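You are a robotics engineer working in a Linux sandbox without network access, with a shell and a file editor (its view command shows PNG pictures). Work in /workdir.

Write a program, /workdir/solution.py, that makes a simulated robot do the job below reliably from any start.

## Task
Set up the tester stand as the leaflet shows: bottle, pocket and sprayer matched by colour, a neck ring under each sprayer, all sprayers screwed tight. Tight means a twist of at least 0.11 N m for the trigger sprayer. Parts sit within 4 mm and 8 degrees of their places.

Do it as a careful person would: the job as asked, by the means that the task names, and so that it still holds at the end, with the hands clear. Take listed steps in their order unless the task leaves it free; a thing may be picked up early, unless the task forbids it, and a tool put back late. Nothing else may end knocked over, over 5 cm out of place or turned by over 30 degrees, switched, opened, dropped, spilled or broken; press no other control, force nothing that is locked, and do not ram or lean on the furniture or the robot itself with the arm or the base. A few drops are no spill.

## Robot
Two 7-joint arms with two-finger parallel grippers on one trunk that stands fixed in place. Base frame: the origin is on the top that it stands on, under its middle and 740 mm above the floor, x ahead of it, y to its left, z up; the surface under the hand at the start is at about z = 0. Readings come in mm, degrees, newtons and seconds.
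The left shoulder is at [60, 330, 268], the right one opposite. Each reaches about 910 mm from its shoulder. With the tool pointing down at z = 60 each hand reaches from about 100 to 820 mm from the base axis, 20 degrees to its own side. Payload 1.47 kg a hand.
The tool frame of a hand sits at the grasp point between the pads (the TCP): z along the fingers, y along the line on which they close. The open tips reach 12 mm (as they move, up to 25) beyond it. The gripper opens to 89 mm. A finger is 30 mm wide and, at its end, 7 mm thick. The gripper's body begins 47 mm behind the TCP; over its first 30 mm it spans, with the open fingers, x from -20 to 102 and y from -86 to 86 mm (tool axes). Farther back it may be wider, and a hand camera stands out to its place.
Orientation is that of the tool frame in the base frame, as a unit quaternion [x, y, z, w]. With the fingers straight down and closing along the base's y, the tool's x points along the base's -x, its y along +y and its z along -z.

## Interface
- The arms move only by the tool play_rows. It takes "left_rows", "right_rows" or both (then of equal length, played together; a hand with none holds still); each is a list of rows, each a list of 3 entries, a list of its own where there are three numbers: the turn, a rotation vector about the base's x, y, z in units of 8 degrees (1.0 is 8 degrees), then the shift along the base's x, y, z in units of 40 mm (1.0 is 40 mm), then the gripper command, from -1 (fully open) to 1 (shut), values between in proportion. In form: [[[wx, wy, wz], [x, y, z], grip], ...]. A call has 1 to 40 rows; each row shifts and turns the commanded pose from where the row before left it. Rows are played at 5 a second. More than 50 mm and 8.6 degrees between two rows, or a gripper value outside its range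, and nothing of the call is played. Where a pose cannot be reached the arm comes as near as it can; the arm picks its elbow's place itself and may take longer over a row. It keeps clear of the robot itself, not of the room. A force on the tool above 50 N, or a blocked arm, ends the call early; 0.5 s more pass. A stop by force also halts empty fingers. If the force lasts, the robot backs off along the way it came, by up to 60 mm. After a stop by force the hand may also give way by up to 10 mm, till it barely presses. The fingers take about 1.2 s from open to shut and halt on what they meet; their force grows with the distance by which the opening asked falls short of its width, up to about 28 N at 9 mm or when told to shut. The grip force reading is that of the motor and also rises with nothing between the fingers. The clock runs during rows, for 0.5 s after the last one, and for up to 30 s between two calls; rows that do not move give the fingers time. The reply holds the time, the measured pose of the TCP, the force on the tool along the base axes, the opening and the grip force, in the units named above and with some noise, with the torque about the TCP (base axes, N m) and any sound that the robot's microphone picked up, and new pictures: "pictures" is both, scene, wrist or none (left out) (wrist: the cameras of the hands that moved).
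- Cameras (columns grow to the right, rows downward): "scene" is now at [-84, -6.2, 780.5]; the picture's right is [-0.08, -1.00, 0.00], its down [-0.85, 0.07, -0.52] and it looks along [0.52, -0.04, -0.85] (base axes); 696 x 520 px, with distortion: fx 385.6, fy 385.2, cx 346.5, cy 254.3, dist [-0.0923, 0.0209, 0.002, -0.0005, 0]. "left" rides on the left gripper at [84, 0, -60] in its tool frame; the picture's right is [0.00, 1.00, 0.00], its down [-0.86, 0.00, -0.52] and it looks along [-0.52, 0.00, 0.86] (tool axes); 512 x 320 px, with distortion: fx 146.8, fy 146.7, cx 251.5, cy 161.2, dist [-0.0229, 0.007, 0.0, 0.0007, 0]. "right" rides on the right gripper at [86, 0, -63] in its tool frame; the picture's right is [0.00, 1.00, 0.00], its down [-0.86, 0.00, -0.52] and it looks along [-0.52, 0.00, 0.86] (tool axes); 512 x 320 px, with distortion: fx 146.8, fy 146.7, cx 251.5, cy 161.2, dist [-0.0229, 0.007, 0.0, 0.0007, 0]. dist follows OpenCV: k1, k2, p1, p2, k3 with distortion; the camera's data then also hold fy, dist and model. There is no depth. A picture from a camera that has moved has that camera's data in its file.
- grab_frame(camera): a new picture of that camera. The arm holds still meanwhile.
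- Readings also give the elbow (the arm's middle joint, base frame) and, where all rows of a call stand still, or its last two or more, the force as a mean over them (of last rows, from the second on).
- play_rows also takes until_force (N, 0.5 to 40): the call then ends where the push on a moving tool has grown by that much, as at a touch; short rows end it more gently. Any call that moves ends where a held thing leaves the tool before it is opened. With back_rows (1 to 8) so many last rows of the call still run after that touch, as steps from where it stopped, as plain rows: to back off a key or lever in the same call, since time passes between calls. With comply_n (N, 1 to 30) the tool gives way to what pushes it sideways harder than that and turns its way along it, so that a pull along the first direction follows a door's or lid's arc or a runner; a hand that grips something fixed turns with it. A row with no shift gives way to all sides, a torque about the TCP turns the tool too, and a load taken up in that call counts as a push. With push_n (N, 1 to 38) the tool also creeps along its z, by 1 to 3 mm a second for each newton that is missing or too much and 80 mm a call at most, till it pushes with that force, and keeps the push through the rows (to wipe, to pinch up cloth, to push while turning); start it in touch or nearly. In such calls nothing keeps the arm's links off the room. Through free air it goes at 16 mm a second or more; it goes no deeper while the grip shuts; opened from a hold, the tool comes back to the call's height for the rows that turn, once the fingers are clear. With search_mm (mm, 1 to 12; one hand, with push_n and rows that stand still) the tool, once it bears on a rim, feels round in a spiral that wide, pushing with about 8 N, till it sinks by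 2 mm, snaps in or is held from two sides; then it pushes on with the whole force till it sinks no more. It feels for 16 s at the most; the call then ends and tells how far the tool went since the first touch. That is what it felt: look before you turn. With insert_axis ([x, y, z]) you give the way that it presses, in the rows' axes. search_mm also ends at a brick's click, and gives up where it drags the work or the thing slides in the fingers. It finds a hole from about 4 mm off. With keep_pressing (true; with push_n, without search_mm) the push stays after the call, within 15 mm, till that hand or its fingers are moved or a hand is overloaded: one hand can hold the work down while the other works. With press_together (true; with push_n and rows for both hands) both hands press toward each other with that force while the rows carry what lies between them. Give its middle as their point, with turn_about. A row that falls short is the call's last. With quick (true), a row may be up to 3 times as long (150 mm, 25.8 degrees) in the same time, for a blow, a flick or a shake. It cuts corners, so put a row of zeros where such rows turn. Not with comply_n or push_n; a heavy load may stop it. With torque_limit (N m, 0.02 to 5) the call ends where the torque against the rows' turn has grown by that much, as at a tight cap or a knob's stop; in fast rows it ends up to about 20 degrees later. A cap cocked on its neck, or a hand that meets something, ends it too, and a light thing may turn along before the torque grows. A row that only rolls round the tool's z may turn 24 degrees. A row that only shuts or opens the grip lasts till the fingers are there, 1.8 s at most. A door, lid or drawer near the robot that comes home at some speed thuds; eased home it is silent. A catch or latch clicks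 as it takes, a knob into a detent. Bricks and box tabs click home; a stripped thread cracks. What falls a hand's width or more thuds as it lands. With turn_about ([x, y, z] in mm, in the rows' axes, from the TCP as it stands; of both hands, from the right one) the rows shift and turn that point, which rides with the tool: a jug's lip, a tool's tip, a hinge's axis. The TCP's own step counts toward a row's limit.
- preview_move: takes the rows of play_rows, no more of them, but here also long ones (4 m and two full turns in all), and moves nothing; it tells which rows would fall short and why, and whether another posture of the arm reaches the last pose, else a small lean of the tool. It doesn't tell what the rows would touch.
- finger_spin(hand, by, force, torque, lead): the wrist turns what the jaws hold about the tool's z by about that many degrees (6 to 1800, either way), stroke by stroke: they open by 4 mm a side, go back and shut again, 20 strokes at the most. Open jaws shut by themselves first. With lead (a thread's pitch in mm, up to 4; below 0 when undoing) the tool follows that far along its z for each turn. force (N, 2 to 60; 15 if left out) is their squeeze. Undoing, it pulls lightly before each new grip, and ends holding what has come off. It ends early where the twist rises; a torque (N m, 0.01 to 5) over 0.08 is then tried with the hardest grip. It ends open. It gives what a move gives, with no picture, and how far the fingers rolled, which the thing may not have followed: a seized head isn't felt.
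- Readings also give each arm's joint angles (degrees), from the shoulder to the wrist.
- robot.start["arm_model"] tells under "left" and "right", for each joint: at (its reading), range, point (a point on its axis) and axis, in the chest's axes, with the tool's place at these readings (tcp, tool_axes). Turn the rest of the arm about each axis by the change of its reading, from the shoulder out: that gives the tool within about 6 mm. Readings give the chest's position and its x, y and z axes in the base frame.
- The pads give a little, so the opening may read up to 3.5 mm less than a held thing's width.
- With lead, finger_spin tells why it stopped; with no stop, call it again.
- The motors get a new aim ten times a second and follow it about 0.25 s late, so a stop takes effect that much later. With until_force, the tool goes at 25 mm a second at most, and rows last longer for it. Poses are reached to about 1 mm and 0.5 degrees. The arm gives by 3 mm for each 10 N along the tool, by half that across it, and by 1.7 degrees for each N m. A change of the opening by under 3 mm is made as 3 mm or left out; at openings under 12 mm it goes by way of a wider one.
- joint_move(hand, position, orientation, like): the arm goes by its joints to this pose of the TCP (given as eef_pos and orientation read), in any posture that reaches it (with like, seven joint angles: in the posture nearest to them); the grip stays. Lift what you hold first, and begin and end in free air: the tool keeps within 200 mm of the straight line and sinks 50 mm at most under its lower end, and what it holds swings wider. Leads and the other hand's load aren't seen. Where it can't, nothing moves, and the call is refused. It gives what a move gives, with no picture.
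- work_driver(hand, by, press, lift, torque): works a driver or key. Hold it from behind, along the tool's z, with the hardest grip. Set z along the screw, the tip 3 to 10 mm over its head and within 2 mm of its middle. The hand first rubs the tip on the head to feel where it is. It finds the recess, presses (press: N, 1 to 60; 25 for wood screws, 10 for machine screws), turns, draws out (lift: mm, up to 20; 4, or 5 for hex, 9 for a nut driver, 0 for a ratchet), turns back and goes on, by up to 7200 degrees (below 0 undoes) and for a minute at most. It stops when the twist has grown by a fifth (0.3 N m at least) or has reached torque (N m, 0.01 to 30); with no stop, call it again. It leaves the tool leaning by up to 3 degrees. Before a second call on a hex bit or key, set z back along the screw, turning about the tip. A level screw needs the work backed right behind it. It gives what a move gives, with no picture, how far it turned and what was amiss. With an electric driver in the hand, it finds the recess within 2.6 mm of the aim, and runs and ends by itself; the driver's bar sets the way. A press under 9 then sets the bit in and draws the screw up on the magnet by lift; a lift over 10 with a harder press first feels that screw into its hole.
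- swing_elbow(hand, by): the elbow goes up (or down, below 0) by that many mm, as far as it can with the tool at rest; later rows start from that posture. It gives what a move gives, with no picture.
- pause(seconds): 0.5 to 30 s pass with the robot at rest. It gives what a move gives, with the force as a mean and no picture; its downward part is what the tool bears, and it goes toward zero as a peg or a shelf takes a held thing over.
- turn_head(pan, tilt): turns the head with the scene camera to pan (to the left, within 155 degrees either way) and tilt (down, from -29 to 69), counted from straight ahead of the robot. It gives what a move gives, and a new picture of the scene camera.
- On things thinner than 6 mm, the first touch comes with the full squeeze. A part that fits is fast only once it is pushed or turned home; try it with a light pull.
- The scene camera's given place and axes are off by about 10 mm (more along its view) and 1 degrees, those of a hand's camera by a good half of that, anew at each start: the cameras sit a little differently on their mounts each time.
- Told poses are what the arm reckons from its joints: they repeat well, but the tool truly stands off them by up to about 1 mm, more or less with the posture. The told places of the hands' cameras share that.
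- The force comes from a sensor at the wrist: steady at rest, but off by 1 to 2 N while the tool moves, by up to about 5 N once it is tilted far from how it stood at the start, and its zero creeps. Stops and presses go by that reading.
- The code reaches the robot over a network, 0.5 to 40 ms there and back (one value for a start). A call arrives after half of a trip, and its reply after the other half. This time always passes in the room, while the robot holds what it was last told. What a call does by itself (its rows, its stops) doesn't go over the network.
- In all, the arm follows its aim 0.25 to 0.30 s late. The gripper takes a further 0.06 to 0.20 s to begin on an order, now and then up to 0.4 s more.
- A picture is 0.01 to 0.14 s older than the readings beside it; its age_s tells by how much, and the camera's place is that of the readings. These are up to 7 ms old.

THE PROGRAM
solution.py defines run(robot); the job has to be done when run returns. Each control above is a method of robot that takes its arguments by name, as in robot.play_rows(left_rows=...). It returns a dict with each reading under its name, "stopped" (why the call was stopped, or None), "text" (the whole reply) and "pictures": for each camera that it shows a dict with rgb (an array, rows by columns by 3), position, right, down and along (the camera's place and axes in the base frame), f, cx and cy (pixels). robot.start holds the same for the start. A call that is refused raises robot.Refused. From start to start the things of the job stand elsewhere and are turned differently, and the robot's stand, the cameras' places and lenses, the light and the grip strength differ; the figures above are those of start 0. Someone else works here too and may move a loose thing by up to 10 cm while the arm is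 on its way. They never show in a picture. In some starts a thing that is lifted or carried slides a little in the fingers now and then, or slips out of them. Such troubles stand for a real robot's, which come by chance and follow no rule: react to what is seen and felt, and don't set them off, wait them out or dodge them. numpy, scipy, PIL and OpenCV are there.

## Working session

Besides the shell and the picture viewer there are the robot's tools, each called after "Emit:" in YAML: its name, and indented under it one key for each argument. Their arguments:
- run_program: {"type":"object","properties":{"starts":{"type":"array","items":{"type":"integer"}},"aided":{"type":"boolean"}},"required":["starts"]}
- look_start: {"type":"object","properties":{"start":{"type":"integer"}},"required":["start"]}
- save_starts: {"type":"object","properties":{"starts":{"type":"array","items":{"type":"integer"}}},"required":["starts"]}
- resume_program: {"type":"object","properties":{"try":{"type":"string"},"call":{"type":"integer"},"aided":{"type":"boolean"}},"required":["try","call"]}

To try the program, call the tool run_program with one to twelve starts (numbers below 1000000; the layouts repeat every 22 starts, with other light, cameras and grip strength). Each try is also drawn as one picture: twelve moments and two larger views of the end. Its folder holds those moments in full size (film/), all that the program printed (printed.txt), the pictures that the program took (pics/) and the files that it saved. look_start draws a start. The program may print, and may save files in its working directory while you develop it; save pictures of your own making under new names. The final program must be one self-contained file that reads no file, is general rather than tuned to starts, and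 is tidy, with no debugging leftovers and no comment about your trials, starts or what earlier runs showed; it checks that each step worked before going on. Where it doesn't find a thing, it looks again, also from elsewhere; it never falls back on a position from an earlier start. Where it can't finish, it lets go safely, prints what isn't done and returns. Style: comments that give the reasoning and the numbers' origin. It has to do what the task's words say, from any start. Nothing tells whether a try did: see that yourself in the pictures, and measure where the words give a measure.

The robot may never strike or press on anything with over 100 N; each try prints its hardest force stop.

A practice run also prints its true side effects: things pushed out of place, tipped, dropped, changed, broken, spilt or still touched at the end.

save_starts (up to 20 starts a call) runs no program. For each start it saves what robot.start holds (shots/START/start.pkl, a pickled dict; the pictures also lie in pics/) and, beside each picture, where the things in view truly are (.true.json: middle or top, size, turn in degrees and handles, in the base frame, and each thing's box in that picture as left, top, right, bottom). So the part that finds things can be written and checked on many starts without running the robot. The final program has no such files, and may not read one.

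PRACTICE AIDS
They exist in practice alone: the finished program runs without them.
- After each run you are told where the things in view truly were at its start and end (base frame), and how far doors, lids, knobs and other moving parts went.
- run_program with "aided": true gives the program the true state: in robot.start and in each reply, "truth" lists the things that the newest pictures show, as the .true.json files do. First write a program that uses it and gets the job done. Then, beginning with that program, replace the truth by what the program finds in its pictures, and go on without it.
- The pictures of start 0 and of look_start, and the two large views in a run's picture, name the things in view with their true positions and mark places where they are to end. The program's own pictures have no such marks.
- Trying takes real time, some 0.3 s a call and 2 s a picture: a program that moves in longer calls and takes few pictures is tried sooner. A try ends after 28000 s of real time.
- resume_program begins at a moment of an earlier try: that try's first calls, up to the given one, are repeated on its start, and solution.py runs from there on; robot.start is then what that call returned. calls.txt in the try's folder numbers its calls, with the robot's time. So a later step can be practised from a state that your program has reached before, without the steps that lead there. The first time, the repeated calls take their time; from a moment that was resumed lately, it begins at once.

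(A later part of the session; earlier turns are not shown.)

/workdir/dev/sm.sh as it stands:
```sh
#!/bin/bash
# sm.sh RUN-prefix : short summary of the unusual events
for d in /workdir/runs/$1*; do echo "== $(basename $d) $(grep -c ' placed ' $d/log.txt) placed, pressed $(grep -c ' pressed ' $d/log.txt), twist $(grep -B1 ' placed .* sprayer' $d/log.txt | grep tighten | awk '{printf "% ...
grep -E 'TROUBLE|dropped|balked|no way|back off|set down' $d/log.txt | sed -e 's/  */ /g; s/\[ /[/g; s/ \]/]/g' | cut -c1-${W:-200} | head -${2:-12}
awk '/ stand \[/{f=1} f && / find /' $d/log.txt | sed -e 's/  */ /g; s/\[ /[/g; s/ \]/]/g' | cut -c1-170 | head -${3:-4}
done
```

```bash
cd /workdir/dev; W=190 ./sm.sh 049 10 3; grep -c 'by touch' ../runs/049*/log.txt | tr '\n' ' '
```

```text
== 049_start100 14 placed, pressed 2, twist 1076/0.18 1074/0.17 1076/0.17 1073/0.17  [ 76 1910s] 
== 049_start102 14 placed, pressed 2, twist 1074/0.17 1079/0.19 1074/0.17 1074/0.19  [ 71 1804s] 
[34 651s] TROUBLE a ring on the red bottle - the right hand did not get hold of the ring t 391.30
[36 662s] find ring [22.7 -177.7 9.] lean 0 [0.71 0.17 0.28 0.1 0.] off [-0.3 0.3 -0.]
== 049_start105 14 placed, pressed 3, twist 1074/0.16 1074/0.17 1074/0.17 1075/0.18  [ 70 1971s] 
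[59 1794s] balked right [220.9 239. 110.1]
[59 1794s] back off right [25.7 10.2 64.3] 0.08
== 049_start92 14 placed, pressed 7, twist 1078/0.18 1073/0.19 1073/0.16 1073/0.17  [ 89 2143s] 
[22 498s] TROUBLE the green bottle in its pocket - the left hand was stopped in row 5 (left hand): the held thing left the tool; the commanded pose is now the measured one t 236.80
[23 502s] dropped [365.7 616.1 264.7] [([312.0, 524.0, 80.0], 0), ([366.0, 616.0, 80.0], 0), ([342.0, 307.0, 88.0], 0), ([342.0, 193.0, 88.0], 0)]
[42 745s] TROUBLE a ring on the white bottle - the right hand was stopped in row 8 (right hand): the held thing left the tool; the commanded pose is now the measured one t 473.40
[43 748s] dropped [266. -308.9 204.7] []
[47 790s] set down ring [260. 8.9 19.9] lean 100
[51 847s] set down ring [255.5 -4.5 14.3] lean 45
[26 514s] find green bottle [366.1 615.4 79.7] lean 0 [0.72 0.07 0.59 0.09 0.72 0.09 0.72 0.07 0.21 0.09 0.03 0. 0. 0.03
[46 760s] find ring [252.6 -290. 9.5] lean 180 [0.78 0.61 0.58 0.58 0.65 0.57 0.58 0.58 0.63 0.14 0.19 0.24 0.09 0.02
[50 818s] find ring [265.8 0.2 17.8] lean 100 [0.78 0.53 0.69 0.51 0.77 0.42 0.52 0.47 0.43 0.56 0.16 0.07 0.04 0.77
== 049_start94 14 placed, pressed 5, twist 1074/0.16 1079/0.17 1076/0.18 1074/0.17  [ 70 1911s] 
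== 049_start95 14 placed, pressed 5, twist 1076/0.16 1074/0.18 1076/0.17 1074/0.16  [ 72 1865s] 
== 049_start96 14 placed, pressed 6, twist 1076/0.17 1076/0.16 1076/0.19 1076/0.18  [ 80 1959s] 
[33 624s] TROUBLE a ring on the green bottle - the right hand did not get hold of the ring t 362.50
[35 636s] find ring [306.9 -365.1 9.] lean 0 [0.68 0.27 0.25 0.49 0.] off [-0.1 -1.1 -0.]
== 049_start97 14 placed, pressed 5, twist 1076/0.16 1076/0.18 1077/0.17 1076/0.18  [ 73 2072s] 
[62 1864s] set down post [180. 0. 8.] lean 90
../runs/049_start100/log.txt:1 ../runs/049_start102/log.txt:2 ../runs/049_start105/log.txt:3 ../runs/049_start92/log.txt:1 ../runs/049_start94/log.txt:1 ../runs/049_start95/log.txt:1 ../runs/049_start96/log.txt:4 ../runs/049_start97/log.txt:1 
```

```bash
cd /workdir/dev; python build.py final; cp ../solution.py old/v13/final.py; awk 'length>120' ../solution.py; grep -n -i -E 'DEBUG|#DEV|open\(|pickle|truth|print\(|trial|earlier run|layout' ../solution.py; python - <<'E'
import ast,re
src=open('/workdir/solution.py').read(); t=ast.parse(src)
names=[n.name for n in ast.walk(t) if isinstance(n,(ast.FunctionDef,ast.ClassDef))]+[x.id for n in t.body if isinstance(n,ast.Assign) for g in n.targets for x in ast.walk(g) if isinstance(x,ast.Name)]
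print('unused',[n for n in names if len(re.findall(r'\b'+n+r'\b',src))<2])
E
sed -n '/def route(self, joints/,/def swing(self, corners/p' ../solution.py
```

```text
2252 lines
2250:        print(f'Stopped: {trouble}. Not done: {"; ".join(left)}.')
unused ['run']
    def route(self, joints, goal, opening, load=None, like=None):
        """A way to goal: straight if it is near, else rows up, a swing of the joints and rows down. Or None.

        It ends with the elbow straight up, or with elbow and wrist as in like.
        """
        arm, start = self.arm, self.arm.tool(joints)
        same_posture = like is None or np.abs(like - joints).max() < 45
        if apart(start, goal) < 130 and angle_between(start, goal) < 40 and same_posture:
            after = self.follow(joints, leg(start, goal), opening, 3, load)
            if after is not None and self.roomiest([(start, goal, True)], opening, load):
                return Way(np.eye(4), [], goal, after)
        if arm.posture(goal, like) is None or not self.fits(goal, opening, 3, load):
            return None

        def above(pose, height):
            """Free poses at that height: straight over pose, back along the fingers, and aslant to four sides."""
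            lift, along = height - pose[2, 3], pose[:3, 2] * (1, 1, 0) / min(pose[2, 2], -0.7)
            slants = (0 * X, along, 0.4 * X, -0.4 * X, 0.4 * Y, -0.4 * Y)
            highs = [arm.drawn_in(shift(*lift * (Z + slant)) @ pose) for slant in slants] if lift > 0 else [pose]
            return (high for high in highs if self.fits(high, opening, 15, load))

        def ways_up(height):
            for first in above(start, height):
                high = self.follow(joints, leg(start, first), opening, 1, load)
                if high is not None:
                    yield start, first, (first @ inverse(start), high)

        def ways_down(height):
            for last in above(goal, height):
                over = arm.posture(last, like)
                after = None if over is None else self.follow(over, leg(last, goal), opening, 3, load)
                if after is not None:
                    yield goal, last, (over, after)

        way_up = functools.cache(lambda height: self.roomiest(ways_up(height), opening, load))
        way_down = functools.cache(lambda height: self.roomiest(ways_down(height), opening, load))
        # Both ends are raised alike if they can be; each has to be so high that all of it is overhead.
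        least = [OVERHEAD - (carried_points(opening, load, 10.0) @ pose[2, :3]).min() for pose in (start, goal)]
        ends = []
        for height in max(least) + np.array([0, 30, 60, 90, 125, 170]):
            down = way_down(height) or way_down(least[1])
            up = down and (way_up(height) or way_up(least[0]))
            if up and not (ends and up is ends[-1][0] and down is ends[-1][1]):
                ends.append((up, down))
                if swings := self.swing([up[1], down[0]], opening, load):
                    return Way(up[0], swings, goal, down[1])
        for bend, ((rise, high), (over, after)) in itertools.product(BENDS, ends[::2]):
            if swings := self.swing([high, high + bend, over + bend, over], opening, load):
                return Way(rise, swings, goal, after)
        return None

    def swing(self, corners, opening, load):
```

Emit:
run_program:
  starts: [110,111,112,113,114,115,116,117,118,119,120,121]

```text
start 110: the program ran to its end; ended at 1544 s after 823 calls; force stops 0; side effects: none; picture: runs/050_start110/film.png
truly, at the start (base frame, mm): spray bottle middle [362.0, 150.0, 80.0], turned 9.0 degrees; neck ring middle [199.0, -247.0, 9.0], turned -180.0 degrees; spray bottle middle [381.0, 350.0, 80.0], turned -119.0 degrees; neck ring middle [317.0, -308.0, 9.0], turned -59.0 degrees; spray bottle middle [448.0, 240.0, 80.0], turned -176.0 degrees; neck ring middle [277.0, -377.0, 9.0], turned -93.0 degrees; spray bottle middle [228.0, 248.0, 80.0], turned -109.0 degrees; neck ring middle [337.0, -449.0, 9.0], turned 16.0 degrees; square post middle [258.0, -16.0, 8.0], turned -104.0 degrees; tester sign middle [505.0, 360.0, 45.0], turned -123.0 degrees; trigger sprayer middle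 [531.0, -331.0, 18.0], turned -164.0 degrees; trigger sprayer middle [412.0, -192.0, 17.0], turned 88.0 degrees; trigger sprayer middle [422.0, -440.0, 96.0], turned -90.0 degrees; trigger sprayer middle [422.0, -320.0, 96.0], turned -90.0 degrees
truly, at the end (base frame, mm): spray bottle middle [458.0, 7.0, 118.0], turned 87.0 degrees; neck ring middle [457.0, -108.0, 173.0], turned 172.0 degrees; spray bottle middle [458.0, -108.0, 118.0], turned -93.0 degrees; neck ring middle [457.0, 7.0, 173.0], turned -125.0 degrees; spray bottle middle [342.0, 8.0, 88.0], turned 87.0 degrees; neck ring middle [343.0, 7.0, 143.0], turned 9.0 degrees; spray bottle middle [342.0, -108.0, 88.0], turned -93.0 degrees; neck ring middle [341.0, -108.0, 143.0], turned 162.0 degrees; square post middle [400.0, -50.0, 133.0], turned 90.0 degrees; tester sign middle [400.0, -51.0, 283.0], turned 90.0 degrees; trigger sprayer middle [450.0, 7.0, 158.0], turned -90.0 degrees; trigger sprayer middle [450.0, -108.0, 158.0], turned -92.0 degrees; trigger sprayer middle [334.0, 8.0, 128.0], turned -90.0 degrees; trigger sprayer middle [334.0, -108.0, 128.0], turned -89.0 degrees

start 111: the program ran to its end; ended at 1800 s after 982 calls; force stops 0; side effects: none; picture: runs/050_start111/film.png
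truly, at the start (base frame, mm): spray bottle middle [309.0, 147.0, 80.0], turned 60.0 degrees; neck ring middle [338.0, -225.0, 9.0], turned -7.0 degrees; spray bottle middle [357.0, 445.0, 80.0], turned 164.0 degrees; neck ring middle [331.0, -306.0, 9.0], turned -151.0 degrees; spray bottle middle [420.0, 136.0, 80.0], turned -134.0 degrees; neck ring middle [269.0, -378.0, 9.0], turned 62.0 degrees; spray bottle middle [329.0, 294.0, 80.0], turned -141.0 degrees; neck ring middle [299.0, -489.0, 9.0], turned 43.0 degrees; square post middle [220.0, 15.0, 8.0], turned -86.0 degrees; tester sign middle [85.0, 181.0, 45.0], turned 49.0 degrees; trigger sprayer middle [354.0, -371.0, 18.0], turned -61.0 degrees; trigger sprayer middle [442.0, -209.0, 21.0], turned 148.0 degrees; trigger sprayer middle [410.0, -527.0, 18.0], turned 169.0 degrees; trigger sprayer middle [506.0, -315.0, 18.0], turned -58.0 degrees; leaflet middle [677.0, 350.0, 133.0], turned -92.0 degrees
truly, at the end (base frame, mm): spray bottle middle [458.0, 8.0, 118.0], turned 87.0 degrees; neck ring middle [457.0, 9.0, 173.0], turned 3.0 degrees; spray bottle middle [458.0, -108.0, 118.0], turned 87.0 degrees; neck ring middle [459.0, -108.0, 173.0], turned 175.0 degrees; spray bottle middle [342.0, 8.0, 88.0], turned -93.0 degrees; neck ring middle [342.0, 7.0, 143.0], turned 153.0 degrees; spray bottle middle [342.0, -108.0, 88.0], turned 87.0 degrees; neck ring middle [342.0, -109.0, 143.0], turned 108.0 degrees; square post middle [400.0, -50.0, 133.0], turned 0.0 degrees; tester sign middle [400.0, -50.0, 283.0], turned 90.0 degrees; trigger sprayer middle [450.0, 8.0, 158.0], turned -87.0 degrees; trigger sprayer middle [450.0, -108.0, 158.0], turned -91.0 degrees; trigger sprayer middle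 [334.0, 8.0, 128.0], turned -91.0 degrees; trigger sprayer middle [334.0, -109.0, 128.0], turned -87.0 degrees

start 112: the program ran to its end; ended at 1655 s after 885 calls; force stops 0; side effects: none; picture: runs/050_start112/film.png
truly, at the start (base frame, mm): spray bottle middle [339.0, 250.0, 80.0], turned -114.0 degrees; neck ring middle [303.0, -175.0, 9.0], turned 32.0 degrees; spray bottle middle [360.0, 452.0, 80.0], turned -162.0 degrees; neck ring middle [233.0, -251.0, 9.0], turned 99.0 degrees; spray bottle middle [514.0, 249.0, 80.0], turned -63.0 degrees; neck ring middle [196.0, -361.0, 9.0], turned -167.0 degrees; spray bottle middle [238.0, 328.0, 80.0], turned -32.0 degrees; neck ring middle [321.0, -372.0, 9.0], turned 54.0 degrees; square post middle [240.0, 25.0, 8.0], turned -91.0 degrees; tester sign middle [143.0, 102.0, 45.0], turned -102.0 degrees; trigger sprayer middle [323.0, -293.0, 18.0], turned 5.0 degrees; trigger sprayer middle [411.0, -120.0, 18.0], turned 168.0 degrees; trigger sprayer middle [427.0, -433.0, 15.0], turned -120.0 degrees; trigger sprayer middle [422.0, -220.0, 96.0], turned -90.0 degrees; leaflet middle [667.0, 441.0, 133.0], turned -89.0 degrees
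truly, at the end (base frame, mm): spray bottle middle [458.0, 108.0, 118.0], turned -93.0 degrees; neck ring middle [458.0, 108.0, 173.0], turned 59.0 degrees; spray bottle middle [458.0, -8.0, 118.0], turned 87.0 degrees; neck ring middle [458.0, -8.0, 173.0], turned 113.0 degrees; spray bottle middle [342.0, 108.0, 88.0], turned -92.0 degrees; neck ring middle [342.0, -9.0, 143.0], turned -91.0 degrees; spray bottle middle [342.0, -8.0, 88.0], turned -93.0 degrees; neck ring middle [342.0, 107.0, 143.0], turned 137.0 degrees; square post middle [400.0, 50.0, 133.0], turned 90.0 degrees; tester sign middle [400.0, 50.0, 283.0], turned -89.0 degrees; trigger sprayer middle [450.0, 108.0, 158.0], turned -92.0 degrees; trigger sprayer middle [450.0, -8.0, 158.0], turned -88.0 degrees; trigger sprayer middle [334.0, 108.0, 128.0], turned -90.0 degrees; trigger sprayer middle [334.0, -9.0, 128.0], turned -87.0 degrees

start 113: the program ran to its end; ended at 1635 s after 868 calls; force stops 0; side effects: none; picture: runs/050_start113/film.png
truly, at the start (base frame, mm): spray bottle middle [302.0, 161.0, 80.0], turned 113.0 degrees; neck ring middle [338.0, -193.0, 9.0], turned -120.0 degrees; spray bottle middle [415.0, 324.0, 80.0], turned 88.0 degrees; neck ring middle [247.0, -269.0, 9.0], turned 94.0 degrees; spray bottle middle [443.0, 159.0, 80.0], turned 76.0 degrees; neck ring middle [170.0, -417.0, 9.0], turned -95.0 degrees; spray bottle middle [286.0, 277.0, 80.0], turned -68.0 degrees; neck ring middle [268.0, -458.0, 9.0], turned -64.0 degrees; square post middle [229.0, -108.0, 8.0], turned -81.0 degrees; tester sign middle [196.0, 289.0, 45.0], turned 66.0 degrees; trigger sprayer middle [422.0, -380.0, 96.0], turned -90.0 degrees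; trigger sprayer middle [422.0, -260.0, 96.0], turned -90.0 degrees; trigger sprayer middle [405.0, -477.0, 18.0], turned -130.0 degrees; trigger sprayer middle [422.0, -320.0, 96.0], turned -90.0 degrees; leaflet middle [677.0, 302.0, 133.0], turned -90.0 degrees
truly, at the end (base frame, mm): spray bottle middle [458.0, 8.0, 118.0], turned 87.0 degrees; neck ring middle [459.0, 8.0, 173.0], turned -130.0 degrees; spray bottle middle [458.0, -109.0, 118.0], turned 87.0 degrees; neck ring middle [459.0, -108.0, 173.0], turned 75.0 degrees; spray bottle middle [342.0, 8.0, 88.0], turned 87.0 degrees; neck ring middle [342.0, 9.0, 143.0], turned -13.0 degrees; spray bottle middle [342.0, -108.0, 88.0], turned -93.0 degrees; neck ring middle [341.0, -107.0, 143.0], turned 24.0 degrees; square post middle [400.0, -50.0, 133.0], turned -90.0 degrees; tester sign middle [400.0, -51.0, 283.0], turned 89.0 degrees; trigger sprayer middle [450.0, 7.0, 158.0], turned -88.0 degrees; trigger sprayer middle [450.0, -108.0, 158.0], turned -92.0 degrees; trigger sprayer middle [334.0, 9.0, 128.0], turned -93.0 degrees; trigger sprayer middle [334.0, -108.0, 128.0], turned -89.0 degrees

start 114: the program ran to its end; ended at 1735 s after 970 calls; force stops 0; side effects: none; picture: runs/050_start114/film.png
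truly, at the start (base frame, mm): spray bottle middle [312.0, 524.0, 80.0], turned -54.0 degrees; neck ring middle [181.0, 90.0, 9.0], turned 80.0 degrees; spray bottle middle [365.0, 616.0, 80.0], turned -142.0 degrees; neck ring middle [292.0, -30.0, 9.0], turned -48.0 degrees; spray bottle middle [402.0, 441.0, 80.0], turned -54.0 degrees; neck ring middle [133.0, -52.0, 9.0], turned 107.0 degrees; spray bottle middle [252.0, 656.0, 80.0], turned 143.0 degrees; neck ring middle [329.0, -309.0, 9.0], turned -174.0 degrees; square post middle [255.0, 269.0, 8.0], turned -115.0 degrees; tester sign middle [155.0, 552.0, 45.0], turned -115.0 degrees; trigger sprayer middle [422.0, -80.0, 96.0], turned -90.0 degrees; trigger sprayer middle [422.0, 40.0, 96.0], turned -90.0 degrees; trigger sprayer middle [443.0, -289.0, 18.0], turned 162.0 degrees; trigger sprayer middle [422.0, -20.0, 96.0], turned -90.0 degrees
truly, at the end (base frame, mm): spray bottle middle [458.0, 308.0, 118.0], turned -93.0 degrees; neck ring middle [459.0, 308.0, 173.0], turned 140.0 degrees; spray bottle middle [458.0, 191.0, 118.0], turned 87.0 degrees; neck ring middle [459.0, 191.0, 173.0], turned -49.0 degrees; spray bottle middle [342.0, 308.0, 88.0], turned -93.0 degrees; neck ring middle [342.0, 307.0, 143.0], turned -3.0 degrees; spray bottle middle [342.0, 192.0, 88.0], turned 87.0 degrees; neck ring middle [342.0, 193.0, 143.0], turned -120.0 degrees; square post middle [400.0, 250.0, 133.0], turned -180.0 degrees; tester sign middle [401.0, 250.0, 283.0], turned 90.0 degrees; trigger sprayer middle [450.0, 308.0, 158.0], turned -90.0 degrees; trigger sprayer middle [450.0, 191.0, 158.0], turned -88.0 degrees; trigger sprayer middle [334.0, 307.0, 128.0], turned -88.0 degrees;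 trigger sprayer middle [334.0, 192.0, 128.0], turned -87.0 degrees

start 115: the program ran to its end; ended at 1783 s after 967 calls; force stops 0; side effects: none; picture: runs/050_start115/film.png
truly, at the start (base frame, mm): spray bottle middle [366.0, 196.0, 80.0], turned 152.0 degrees; neck ring middle [299.0, -146.0, 9.0], turned -78.0 degrees; spray bottle middle [461.0, 402.0, 80.0], turned -123.0 degrees; neck ring middle [130.0, -89.0, 9.0], turned -105.0 degrees; spray bottle middle [502.0, 245.0, 80.0], turned -62.0 degrees; neck ring middle [93.0, -234.0, 9.0], turned -24.0 degrees; spray bottle middle [255.0, 297.0, 80.0], turned -92.0 degrees; neck ring middle [259.0, -317.0, 9.0], turned 119.0 degrees; square post middle [230.0, 52.0, 8.0], turned -107.0 degrees; tester sign middle [233.0, 406.0, 45.0], turned -162.0 degrees; trigger sprayer middle [409.0, -307.0, 18.0], turned 127.0 degrees; trigger sprayer middle [422.0, -160.0, 96.0], turned -90.0 degrees; trigger sprayer middle [400.0, -443.0, 18.0], turned 166.0 degrees; trigger sprayer middle [422.0, -220.0, 96.0], turned -90.0 degrees; leaflet middle [670.0, 484.0, 133.0], turned -88.0 degrees
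truly, at the end (base frame, mm): spray bottle middle [458.0, 108.0, 118.0], turned 87.0 degrees; neck ring middle [458.0, 109.0, 173.0], turned -48.0 degrees; spray bottle middle [458.0, -8.0, 118.0], turned -93.0 degrees; neck ring middle [459.0, -9.0, 173.0], turned -144.0 degrees; spray bottle middle [342.0, 108.0, 88.0], turned -93.0 degrees; neck ring middle [342.0, 108.0, 143.0], turned -43.0 degrees; spray bottle middle [342.0, -8.0, 88.0], turned -93.0 degrees; neck ring middle [341.0, -7.0, 143.0], turned -146.0 degrees; square post middle [400.0, 50.0, 133.0], turned -90.0 degrees; tester sign middle [400.0, 50.0, 283.0], turned 90.0 degrees; trigger sprayer middle [450.0, 108.0, 158.0], turned -90.0 degrees; trigger sprayer middle [450.0, -8.0, 158.0], turned -91.0 degrees; trigger sprayer middle [334.0, 108.0, 128.0], turned -88.0 degrees; trigger sprayer middle [334.0, -8.0, 128.0], turned -91.0 degrees

start 116: the program ran to its end; ended at 1619 s after 845 calls; force stops 0; side effects: none; picture: runs/050_start116/film.png
truly, at the start (base frame, mm): spray bottle middle [276.0, 282.0, 80.0], turned -28.0 degrees; neck ring middle [232.0, -106.0, 9.0], turned 157.0 degrees; spray bottle middle [265.0, 560.0, 80.0], turned -130.0 degrees; neck ring middle [269.0, -183.0, 9.0], turned 73.0 degrees; spray bottle middle [375.0, 336.0, 80.0], turned -65.0 degrees; neck ring middle [192.0, -252.0, 9.0], turned -70.0 degrees; spray bottle middle [369.0, 446.0, 80.0], turned -104.0 degrees; neck ring middle [178.0, -363.0, 9.0], turned -145.0 degrees; square post middle [167.0, 114.0, 8.0], turned -118.0 degrees; tester sign middle [183.0, 430.0, 45.0], turned 42.0 degrees; trigger sprayer middle [372.0, -230.0, 96.0], turned -90.0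 degrees; trigger sprayer middle [372.0, -110.0, 96.0], turned -90.0 degrees; trigger sprayer middle [304.0, -357.0, 18.0], turned -42.0 degrees; trigger sprayer middle [372.0, -170.0, 96.0], turned -90.0 degrees; leaflet middle [537.0, 550.0, 133.0], turned -94.0 degrees
truly, at the end (base frame, mm): spray bottle middle [408.0, 158.0, 118.0], turned -93.0 degrees; neck ring middle [409.0, 158.0, 173.0], turned -161.0 degrees; spray bottle middle [408.0, 42.0, 118.0], turned 87.0 degrees; neck ring middle [408.0, 42.0, 173.0], turned 7.0 degrees; spray bottle middle [292.0, 158.0, 88.0], turned -93.0 degrees; neck ring middle [292.0, 157.0, 143.0], turned -22.0 degrees; spray bottle middle [292.0, 42.0, 88.0], turned -93.0 degrees; neck ring middle [291.0, 42.0, 143.0], turned -76.0 degrees; square post middle [350.0, 100.0, 133.0], turned -90.0 degrees; tester sign middle [350.0, 100.0, 283.0], turned -90.0 degrees; trigger sprayer middle [400.0, 158.0, 158.0], turned -87.0 degrees; trigger sprayer middle [400.0, 42.0, 158.0], turned -89.0 degrees; trigger sprayer middle [284.0, 158.0, 128.0], turned -88.0 degrees; trigger sprayer middle [284.0, 42.0, 128.0], turned -86.0 degrees

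start 117: the program ran to its end; ended at 1545 s after 847 calls; force stops 0; side effects: none; picture: runs/050_start117/film.png
truly, at the start (base frame, mm): spray bottle middle [273.0, 175.0, 80.0], turned 95.0 degrees; neck ring middle [347.0, -247.0, 9.0], turned -93.0 degrees; spray bottle middle [509.0, 338.0, 80.0], turned 62.0 degrees; neck ring middle [207.0, -244.0, 9.0], turned -62.0 degrees; spray bottle middle [519.0, 103.0, 80.0], turned 139.0 degrees; neck ring middle [335.0, -392.0, 9.0], turned 170.0 degrees; spray bottle middle [402.0, 183.0, 80.0], turned 41.0 degrees; neck ring middle [153.0, -459.0, 9.0], turned 49.0 degrees; square post middle [212.0, -71.0, 8.0], turned -82.0 degrees; tester sign middle [409.0, 396.0, 45.0], turned -122.0 degrees; trigger sprayer middle [422.0, -380.0, 96.0], turned -90.0 degrees; trigger sprayer middle [452.0, -179.0, 20.0], turned -90.0 degrees; trigger sprayer middle [422.0, -440.0, 96.0], turned -90.0 degrees; trigger sprayer middle [422.0, -320.0, 96.0], turned -90.0 degrees
truly, at the end (base frame, mm): spray bottle middle [458.0, 8.0, 118.0], turned 87.0 degrees; neck ring middle [457.0, 8.0, 173.0], turned 136.0 degrees; spray bottle middle [458.0, -108.0, 118.0], turned 87.0 degrees; neck ring middle [458.0, -109.0, 173.0], turned -69.0 degrees; spray bottle middle [342.0, 8.0, 88.0], turned 87.0 degrees; neck ring middle [343.0, 8.0, 143.0], turned -15.0 degrees; spray bottle middle [342.0, -108.0, 88.0], turned 87.0 degrees; neck ring middle [342.0, -108.0, 143.0], turned 96.0 degrees; square post middle [400.0, -50.0, 133.0], turned -90.0 degrees; tester sign middle [400.0, -50.0, 283.0], turned 90.0 degrees; trigger sprayer middle [450.0, 8.0, 158.0], turned -88.0 degrees; trigger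 sprayer middle [450.0, -108.0, 158.0], turned -90.0 degrees; trigger sprayer middle [334.0, 8.0, 128.0], turned -87.0 degrees; trigger sprayer middle [334.0, -108.0, 128.0], turned -90.0 degrees

start 118: the program ran to its end; ended at 1541 s after 837 calls; force stops 0; side effects: none; picture: runs/050_start118/film.png
truly, at the start (base frame, mm): spray bottle middle [346.0, 128.0, 80.0], turned 9.0 degrees; neck ring middle [330.0, -236.0, 9.0], turned 9.0 degrees; spray bottle middle [399.0, 348.0, 80.0], turned -175.0 degrees; neck ring middle [248.0, -284.0, 9.0], turned 148.0 degrees; spray bottle middle [433.0, 155.0, 80.0], turned -124.0 degrees; neck ring middle [263.0, -399.0, 9.0], turned -71.0 degrees; spray bottle middle [326.0, 214.0, 80.0], turned -104.0 degrees; neck ring middle [327.0, -506.0, 9.0], turned -175.0 degrees; square post middle [236.0, -69.0, 8.0], turned -99.0 degrees; tester sign middle [231.0, 356.0, 45.0], turned -139.0 degrees; trigger sprayer middle [422.0, -380.0, 96.0], turned -90.0 degrees; trigger sprayer middle [423.0, -184.0, 18.0], turned -52.0 degrees; trigger sprayer middle [422.0, -440.0, 96.0], turned -90.0 degrees; trigger sprayer middle [422.0, -320.0, 96.0], turned -90.0 degrees; leaflet middle [643.0, 277.0, 133.0], turned -88.0 degrees
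truly, at the end (base frame, mm): spray bottle middle [458.0, 8.0, 118.0], turned 87.0 degrees; neck ring middle [458.0, 7.0, 173.0], turned 32.0 degrees; spray bottle middle [458.0, -109.0, 118.0], turned 87.0 degrees; neck ring middle [458.0, -107.0, 173.0], turned 132.0 degrees; spray bottle middle [342.0, 8.0, 88.0], turned -93.0 degrees; neck ring middle [342.0, 6.0, 143.0], turned 15.0 degrees; spray bottle middle [342.0, -109.0, 88.0], turned -93.0 degrees; neck ring middle [341.0, -109.0, 143.0], turned -102.0 degrees; square post middle [400.0, -50.0, 133.0], turned -90.0 degrees; tester sign middle [400.0, -51.0, 283.0], turned -90.0 degrees; trigger sprayer middle [450.0, 8.0, 158.0], turned -88.0 degrees; trigger sprayer middle [450.0, -108.0, 158.0], turned -91.0 degrees; trigger sprayer middle [334.0, 7.0, 128.0], turned -87.0 degrees; trigger sprayer middle [334.0, -109.0, 128.0], turned -86.0 degrees

start 119: the program ran to its end; ended at 1832 s after 1013 calls; force stops 0; side effects: none; picture: runs/050_start119/film.png
truly, at the start (base frame, mm): spray bottle middle [182.0, 412.0, 80.0], turned 139.0 degrees; neck ring middle [340.0, 106.0, 9.0], turned 67.0 degrees; spray bottle middle [375.0, 664.0, 80.0], turned 123.0 degrees; neck ring middle [235.0, 68.0, 9.0], turned -79.0 degrees; spray bottle middle [371.0, 462.0, 80.0], turned 63.0 degrees; neck ring middle [267.0, -82.0, 9.0], turned 157.0 degrees; spray bottle middle [268.0, 472.0, 80.0], turned -97.0 degrees; neck ring middle [214.0, -163.0, 9.0], turned -52.0 degrees; square post middle [268.0, 269.0, 8.0], turned -93.0 degrees; tester sign middle [152.0, 573.0, 45.0], turned -3.0 degrees; trigger sprayer middle [507.0, -72.0, 18.0], turned -103.0 degrees;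 trigger sprayer middle [422.0, 40.0, 96.0], turned -90.0 degrees; trigger sprayer middle [388.0, -209.0, 18.0], turned -15.0 degrees; trigger sprayer middle [422.0, -20.0, 96.0], turned -90.0 degrees
truly, at the end (base frame, mm): spray bottle middle [458.0, 308.0, 118.0], turned 87.0 degrees; neck ring middle [458.0, 308.0, 173.0], turned -170.0 degrees; spray bottle middle [458.0, 192.0, 118.0], turned 87.0 degrees; neck ring middle [458.0, 193.0, 173.0], turned -46.0 degrees; spray bottle middle [342.0, 308.0, 88.0], turned 87.0 degrees; neck ring middle [343.0, 309.0, 143.0], turned 106.0 degrees; spray bottle middle [342.0, 192.0, 88.0], turned -93.0 degrees; neck ring middle [342.0, 193.0, 143.0], turned 18.0 degrees; square post middle [400.0, 250.0, 133.0], turned 0.0 degrees; tester sign middle [400.0, 251.0, 283.0], turned -90.0 degrees; trigger sprayer middle [450.0, 308.0, 158.0], turned -87.0 degrees; trigger sprayer middle [450.0, 191.0, 158.0], turned -87.0 degrees; trigger sprayer middle [334.0, 308.0, 128.0], turned -87.0 degrees; trigger sprayer middle [334.0, 192.0, 128.0], turned -89.0 degrees

start 120: the program ran to its end; ended at 1601 s after 852 calls; force stops 0; side effects: none; picture: runs/050_start120/film.png
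truly, at the start (base frame, mm): spray bottle middle [316.0, 246.0, 80.0], turned -102.0 degrees; neck ring middle [148.0, -102.0, 9.0], turned 155.0 degrees; spray bottle middle [345.0, 468.0, 80.0], turned -145.0 degrees; neck ring middle [132.0, -172.0, 9.0], turned 86.0 degrees; spray bottle middle [419.0, 267.0, 80.0], turned 43.0 degrees; neck ring middle [289.0, -201.0, 9.0], turned -170.0 degrees; spray bottle middle [449.0, 360.0, 80.0], turned 178.0 degrees; neck ring middle [217.0, -312.0, 9.0], turned -66.0 degrees; square post middle [185.0, 93.0, 8.0], turned -96.0 degrees; tester sign middle [50.0, 187.0, 45.0], turned 28.0 degrees; trigger sprayer middle [372.0, -280.0, 96.0], turned -90.0 degrees; trigger sprayer middle [557.0, 84.0, 18.0], turned 86.0 degrees; trigger sprayer middle [372.0, -340.0, 96.0], turned -90.0 degrees; trigger sprayer middle [372.0, -220.0, 96.0], turned -90.0 degrees; leaflet middle [619.0, 450.0, 133.0], turned -90.0 degrees
truly, at the end (base frame, mm): spray bottle middle [408.0, 108.0, 118.0], turned -93.0 degrees; neck ring middle [408.0, -7.0, 173.0], turned 112.0 degrees; spray bottle middle [408.0, -8.0, 118.0], turned 87.0 degrees; neck ring middle [291.0, 109.0, 143.0], turned 77.0 degrees; spray bottle middle [292.0, 108.0, 88.0], turned 87.0 degrees; neck ring middle [408.0, 108.0, 173.0], turned 78.0 degrees; spray bottle middle [292.0, -8.0, 88.0], turned 87.0 degrees; neck ring middle [292.0, -8.0, 143.0], turned -60.0 degrees; square post middle [350.0, 50.0, 133.0], turned -90.0 degrees; tester sign middle [351.0, 50.0, 283.0], turned -90.0 degrees; trigger sprayer middle [400.0, 108.0, 158.0], turned -89.0 degrees; trigger sprayer middle [400.0, -8.0, 158.0], turned -91.0 degrees; trigger sprayer middle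 [284.0, 108.0, 128.0], turned -90.0 degrees; trigger sprayer middle [284.0, -8.0, 128.0], turned -92.0 degrees

start 121: the program ran to its end; ended at 1732 s after 969 calls; force stops 0; side effects: none; picture: runs/050_start121/film.png
truly, at the start (base frame, mm): spray bottle middle [209.0, 53.0, 80.0], turned -132.0 degrees; neck ring middle [184.0, -300.0, 9.0], turned 159.0 degrees; spray bottle middle [252.0, 314.0, 80.0], turned -92.0 degrees; neck ring middle [208.0, -397.0, 9.0], turned -81.0 degrees; spray bottle middle [314.0, 91.0, 80.0], turned -62.0 degrees; neck ring middle [228.0, -473.0, 9.0], turned 104.0 degrees; spray bottle middle [160.0, 219.0, 80.0], turned -118.0 degrees; neck ring middle [86.0, -455.0, 9.0], turned 6.0 degrees; square post middle [104.0, -116.0, 8.0], turned -92.0 degrees; tester sign middle [80.0, 159.0, 45.0], turned 74.0 degrees; trigger sprayer middle [322.0, -430.0, 96.0], turned -90.0 degrees; trigger sprayer middle [415.0, -280.0, 15.0], turned -53.0 degrees; trigger sprayer middle [408.0, -554.0, 18.0], turned -153.0 degrees; trigger sprayer middle [435.0, -364.0, 18.0], turned -124.0 degrees
truly, at the end (base frame, mm): spray bottle middle [358.0, -42.0, 118.0], turned -93.0 degrees; neck ring middle [358.0, -41.0, 173.0], turned 164.0 degrees; spray bottle middle [358.0, -158.0, 118.0], turned -93.0 degrees; neck ring middle [358.0, -157.0, 173.0], turned 38.0 degrees; spray bottle middle [242.0, -42.0, 88.0], turned -93.0 degrees; neck ring middle [241.0, -42.0, 143.0], turned -103.0 degrees; spray bottle middle [242.0, -158.0, 88.0], turned -93.0 degrees; neck ring middle [242.0, -159.0, 143.0], turned 120.0 degrees; square post middle [300.0, -100.0, 133.0], turned -90.0 degrees; tester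 sign middle [301.0, -100.0, 283.0], turned 90.0 degrees; trigger sprayer middle [350.0, -42.0, 158.0], turned -89.0 degrees; trigger sprayer middle [350.0, -158.0, 158.0], turned -88.0 degrees; trigger sprayer middle [234.0, -42.0, 128.0], turned -89.0 degrees; trigger sprayer middle [234.0, -159.0, 128.0], turned -88.0 degrees
```

```bash
cd /workdir; ls runs | tail -15; cmp solution.py dev/old/v13/final.py && echo same; for d in runs/050_start*; do echo "== $d $(wc -l < $d/calls.txt) printed: $(wc -c < $d/printed.txt)"; grep -n "pause" $d/calls.txt | awk '{print}' | head -20; done
```

```text
049_start95
049_start96
049_start97
050_start110
050_start111
050_start112
050_start113
050_start114
050_start115
050_start116
050_start117
050_start118
050_start119
050_start120
050_start121
same
== runs/050_start110 823 printed: 0
83:83 167.4 s pause
84:84 168.4 s pause
85:85 169.5 s pause
86:86 170.5 s pause
105:105 204.4 s pause
106:106 205.5 s pause
107:107 206.5 s pause
108:108 207.5 s pause
127:127 243.7 s pause
128:128 244.7 s pause
129:129 245.7 s pause
130:130 246.7 s pause
149:149 280.9 s pause
150:150 281.9 s pause
151:151 282.9 s pause
152:152 283.9 s pause
177:177 329.1 s pause
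178:178 330.1 s pause
179:179 331.1 s pause
180:180 332.1 s pause
== runs/050_start111 982 printed: 0
82:82 169.8 s pause
83:83 170.8 s pause
84:84 171.8 s pause
85:85 172.8 s pause
104:104 206.0 s pause
105:105 207.0 s pause
106:106 208.1 s pause
107:107 209.1 s pause
126:126 243.2 s pause
127:127 244.2 s pause
128:128 245.2 s pause
129:129 246.2 s pause
148:148 280.5 s pause
149:149 281.5 s pause
150:150 282.5 s pause
151:151 283.5 s pause
174:174 326.1 s pause
175:175 327.1 s pause
176:176 328.1 s pause
177:177 329.1 s pause
== runs/050_start112 885 printed: 0
82:82 168.0 s pause
83:83 169.0 s pause
84:84 170.1 s pause
85:85 171.1 s pause
104:104 203.2 s pause
105:105 204.2 s pause
106:106 205.2 s pause
107:107 206.2 s pause
126:126 241.9 s pause
127:127 242.9 s pause
128:128 243.9 s pause
129:129 244.9 s pause
147:147 278.1 s pause
148:148 279.1 s pause
149:149 280.1 s pause
150:150 281.1 s pause
172:172 323.4 s pause
173:173 324.4 s pause
174:174 325.4 s pause
175:175 326.4 s pause
== runs/050_start113 866 printed: 0
83:83 168.1 s pause
84:84 169.2 s pause
85:85 170.2 s pause
86:86 171.2 s pause
105:105 203.3 s pause
106:106 204.4 s pause
107:107 205.4 s pause
108:108 206.4 s pause
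127:127 239.1 s pause
128:128 240.1 s pause
129:129 241.1 s pause
130:130 242.1 s pause
149:149 277.3 s pause
150:150 278.3 s pause
151:151 279.3 s pause
152:152 280.3 s pause
180:180 335.7 s pause
181:181 336.7 s pause
182:182 337.8 s pause
183:183 338.8 s pause
== runs/050_start114 970 printed: 0
76:76 161.6 s pause
77:77 162.6 s pause
78:78 163.6 s pause
79:79 164.6 s pause
82:82 168.4 s pause
83:83 169.5 s pause
84:84 170.5 s pause
85:85 171.5 s pause
89:89 176.7 s pause
90:90 177.8 s pause
91:91 178.8 s pause
92:92 179.8 s pause
111:111 211.4 s pause
112:112 212.4 s pause
113:113 213.4 s pause
114:114 214.4 s pause
128:128 241.2 s pause
168:168 314.9 s pause
169:169 315.9 s pause
170:170 316.9 s pause
== runs/050_start115 967 printed: 0
82:82 167.2 s pause
83:83 168.2 s pause
84:84 169.2 s pause
85:85 170.2 s pause
104:104 202.6 s pause
105:105 203.6 s pause
106:106 204.6 s pause
107:107 205.6 s pause
126:126 238.7 s pause
127:127 239.7 s pause
128:128 240.7 s pause
129:129 241.7 s pause
165:165 304.0 s pause
166:166 305.0 s pause
167:167 306.0 s pause
168:168 307.0 s pause
193:193 353.9 s pause
194:194 354.9 s pause
195:195 355.9 s pause
196:196 356.9 s pause
== runs/050_start116 845 printed: 0
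85:85 179.3 s pause
86:86 180.3 s pause
87:87 181.4 s pause
88:88 182.4 s pause
91:91 186.4 s pause
92:92 187.4 s pause
93:93 188.5 s pause
94:94 189.5 s pause
98:98 194.9 s pause
99:99 196.0 s pause
100:100 197.0 s pause
101:101 198.1 s pause
131:131 250.3 s pause
132:132 251.4 s pause
133:133 252.4 s pause
134:134 253.5 s pause
155:155 292.8 s pause
156:156 293.8 s pause
157:157 294.9 s pause
158:158 295.9 s pause
== runs/050_start117 847 printed: 0
80:80 166.7 s pause
81:81 167.8 s pause
82:82 168.8 s pause
83:83 169.8 s pause
102:102 203.1 s pause
103:103 204.1 s pause
104:104 205.1 s pause
105:105 206.2 s pause
124:124 237.9 s pause
125:125 238.9 s pause
126:126 240.0 s pause
127:127 241.0 s pause
147:147 276.3 s pause
148:148 277.4 s pause
149:149 278.4 s pause
150:150 279.4 s pause
153:153 283.2 s pause
154:154 284.2 s pause
155:155 285.2 s pause
156:156 286.3 s pause
== runs/050_start118 837 printed: 0
80:80 168.8 s pause
81:81 169.8 s pause
82:82 170.8 s pause
83:83 171.8 s pause
102:102 205.8 s pause
103:103 206.8 s pause
104:104 207.8 s pause
105:105 208.8 s pause
124:124 245.3 s pause
125:125 246.4 s pause
126:126 247.4 s pause
127:127 248.4 s pause
146:146 281.6 s pause
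147:147 282.6 s pause
148:148 283.6 s pause
149:149 284.6 s pause
172:172 329.1 s pause
173:173 330.1 s pause
174:174 331.2 s pause
175:175 332.2 s pause
== runs/050_start119 1013 printed: 0
77:77 160.0 s pause
78:78 161.0 s pause
79:79 162.0 s pause
80:80 163.0 s pause
100:100 196.8 s pause
101:101 197.8 s pause
102:102 198.8 s pause
103:103 199.8 s pause
122:122 234.0 s pause
123:123 235.0 s pause
124:124 236.0 s pause
125:125 237.0 s pause
145:145 272.9 s pause
146:146 273.9 s pause
147:147 274.9 s pause
148:148 275.9 s pause
168:168 310.9 s pause
169:169 311.9 s pause
170:170 312.9 s pause
171:171 313.9 s pause
== runs/050_start120 851 printed: 0
80:80 165.7 s pause
81:81 166.7 s pause
82:82 167.7 s pause
83:83 168.7 s pause
102:102 203.2 s pause
103:103 204.2 s pause
104:104 205.3 s pause
105:105 206.3 s pause
124:124 242.0 s pause
125:125 243.0 s pause
126:126 244.1 s pause
127:127 245.1 s pause
157:157 296.4 s pause
158:158 297.4 s pause
159:159 298.5 s pause
160:160 299.5 s pause
184:184 344.3 s pause
185:185 345.3 s pause
186:186 346.4 s pause
187:187 347.4 s pause
== runs/050_start121 969 printed: 0
78:78 164.5 s pause
79:79 165.5 s pause
80:80 166.5 s pause
81:81 167.5 s pause
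101:101 201.7 s pause
102:102 202.7 s pause
103:103 203.7 s pause
104:104 204.7 s pause
124:124 238.8 s pause
125:125 239.9 s pause
126:126 240.9 s pause
127:127 241.9 s pause
147:147 274.2 s pause
148:148 275.3 s pause
149:149 276.3 s pause
150:150 277.3 s pause
174:174 322.3 s pause
175:175 323.3 s pause
176:176 324.3 s pause
177:177 325.3 s pause
```

```bash
cd /workdir; for d in runs/050_start*; do echo "== $d"; awk '{t=$2; if ($4=="pause" && t-p>1.8) print "  ", $0, "dt", t-p; p=t}' $d/calls.txt; tail -1 $d/calls.txt; done; ls runs/050_start110
```

```text
== runs/050_start110
   821 1538.6 s pause dt 2.7
823 1543.5 s joint_move
== runs/050_start111
   980 1794.6 s pause dt 2.7
982 1799.8 s joint_move
== runs/050_start112
   883 1649.7 s pause dt 2.6
885 1655.5 s joint_move
== runs/050_start113
   861 1624.3 s pause dt 2.6
866 1634.5 s joint_move
== runs/050_start114
   128 241.2 s pause dt 2.5
   968 1730.5 s pause dt 2.6
970 1735.1 s joint_move
== runs/050_start115
   965 1778.7 s pause dt 2.7
967 1782.9 s joint_move
== runs/050_start116
   843 1614.4 s pause dt 2.7
845 1619.0 s joint_move
== runs/050_start117
   845 1540.4 s pause dt 2.6
847 1545.3 s joint_move
== runs/050_start118
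   833 1534.1 s pause dt 2.6
837 1541.0 s joint_move
== runs/050_start119
   1011 1827.1 s pause dt 2.6
1013 1831.8 s joint_move
== runs/050_start120
   846 1592.0 s pause dt 2.6
851 1600.9 s joint_move
== runs/050_start121
   967 1727.6 s pause dt 2.6
969 1732.2 s joint_move
calls.txt
film
film.png
pics
printed.txt
solution.py
```

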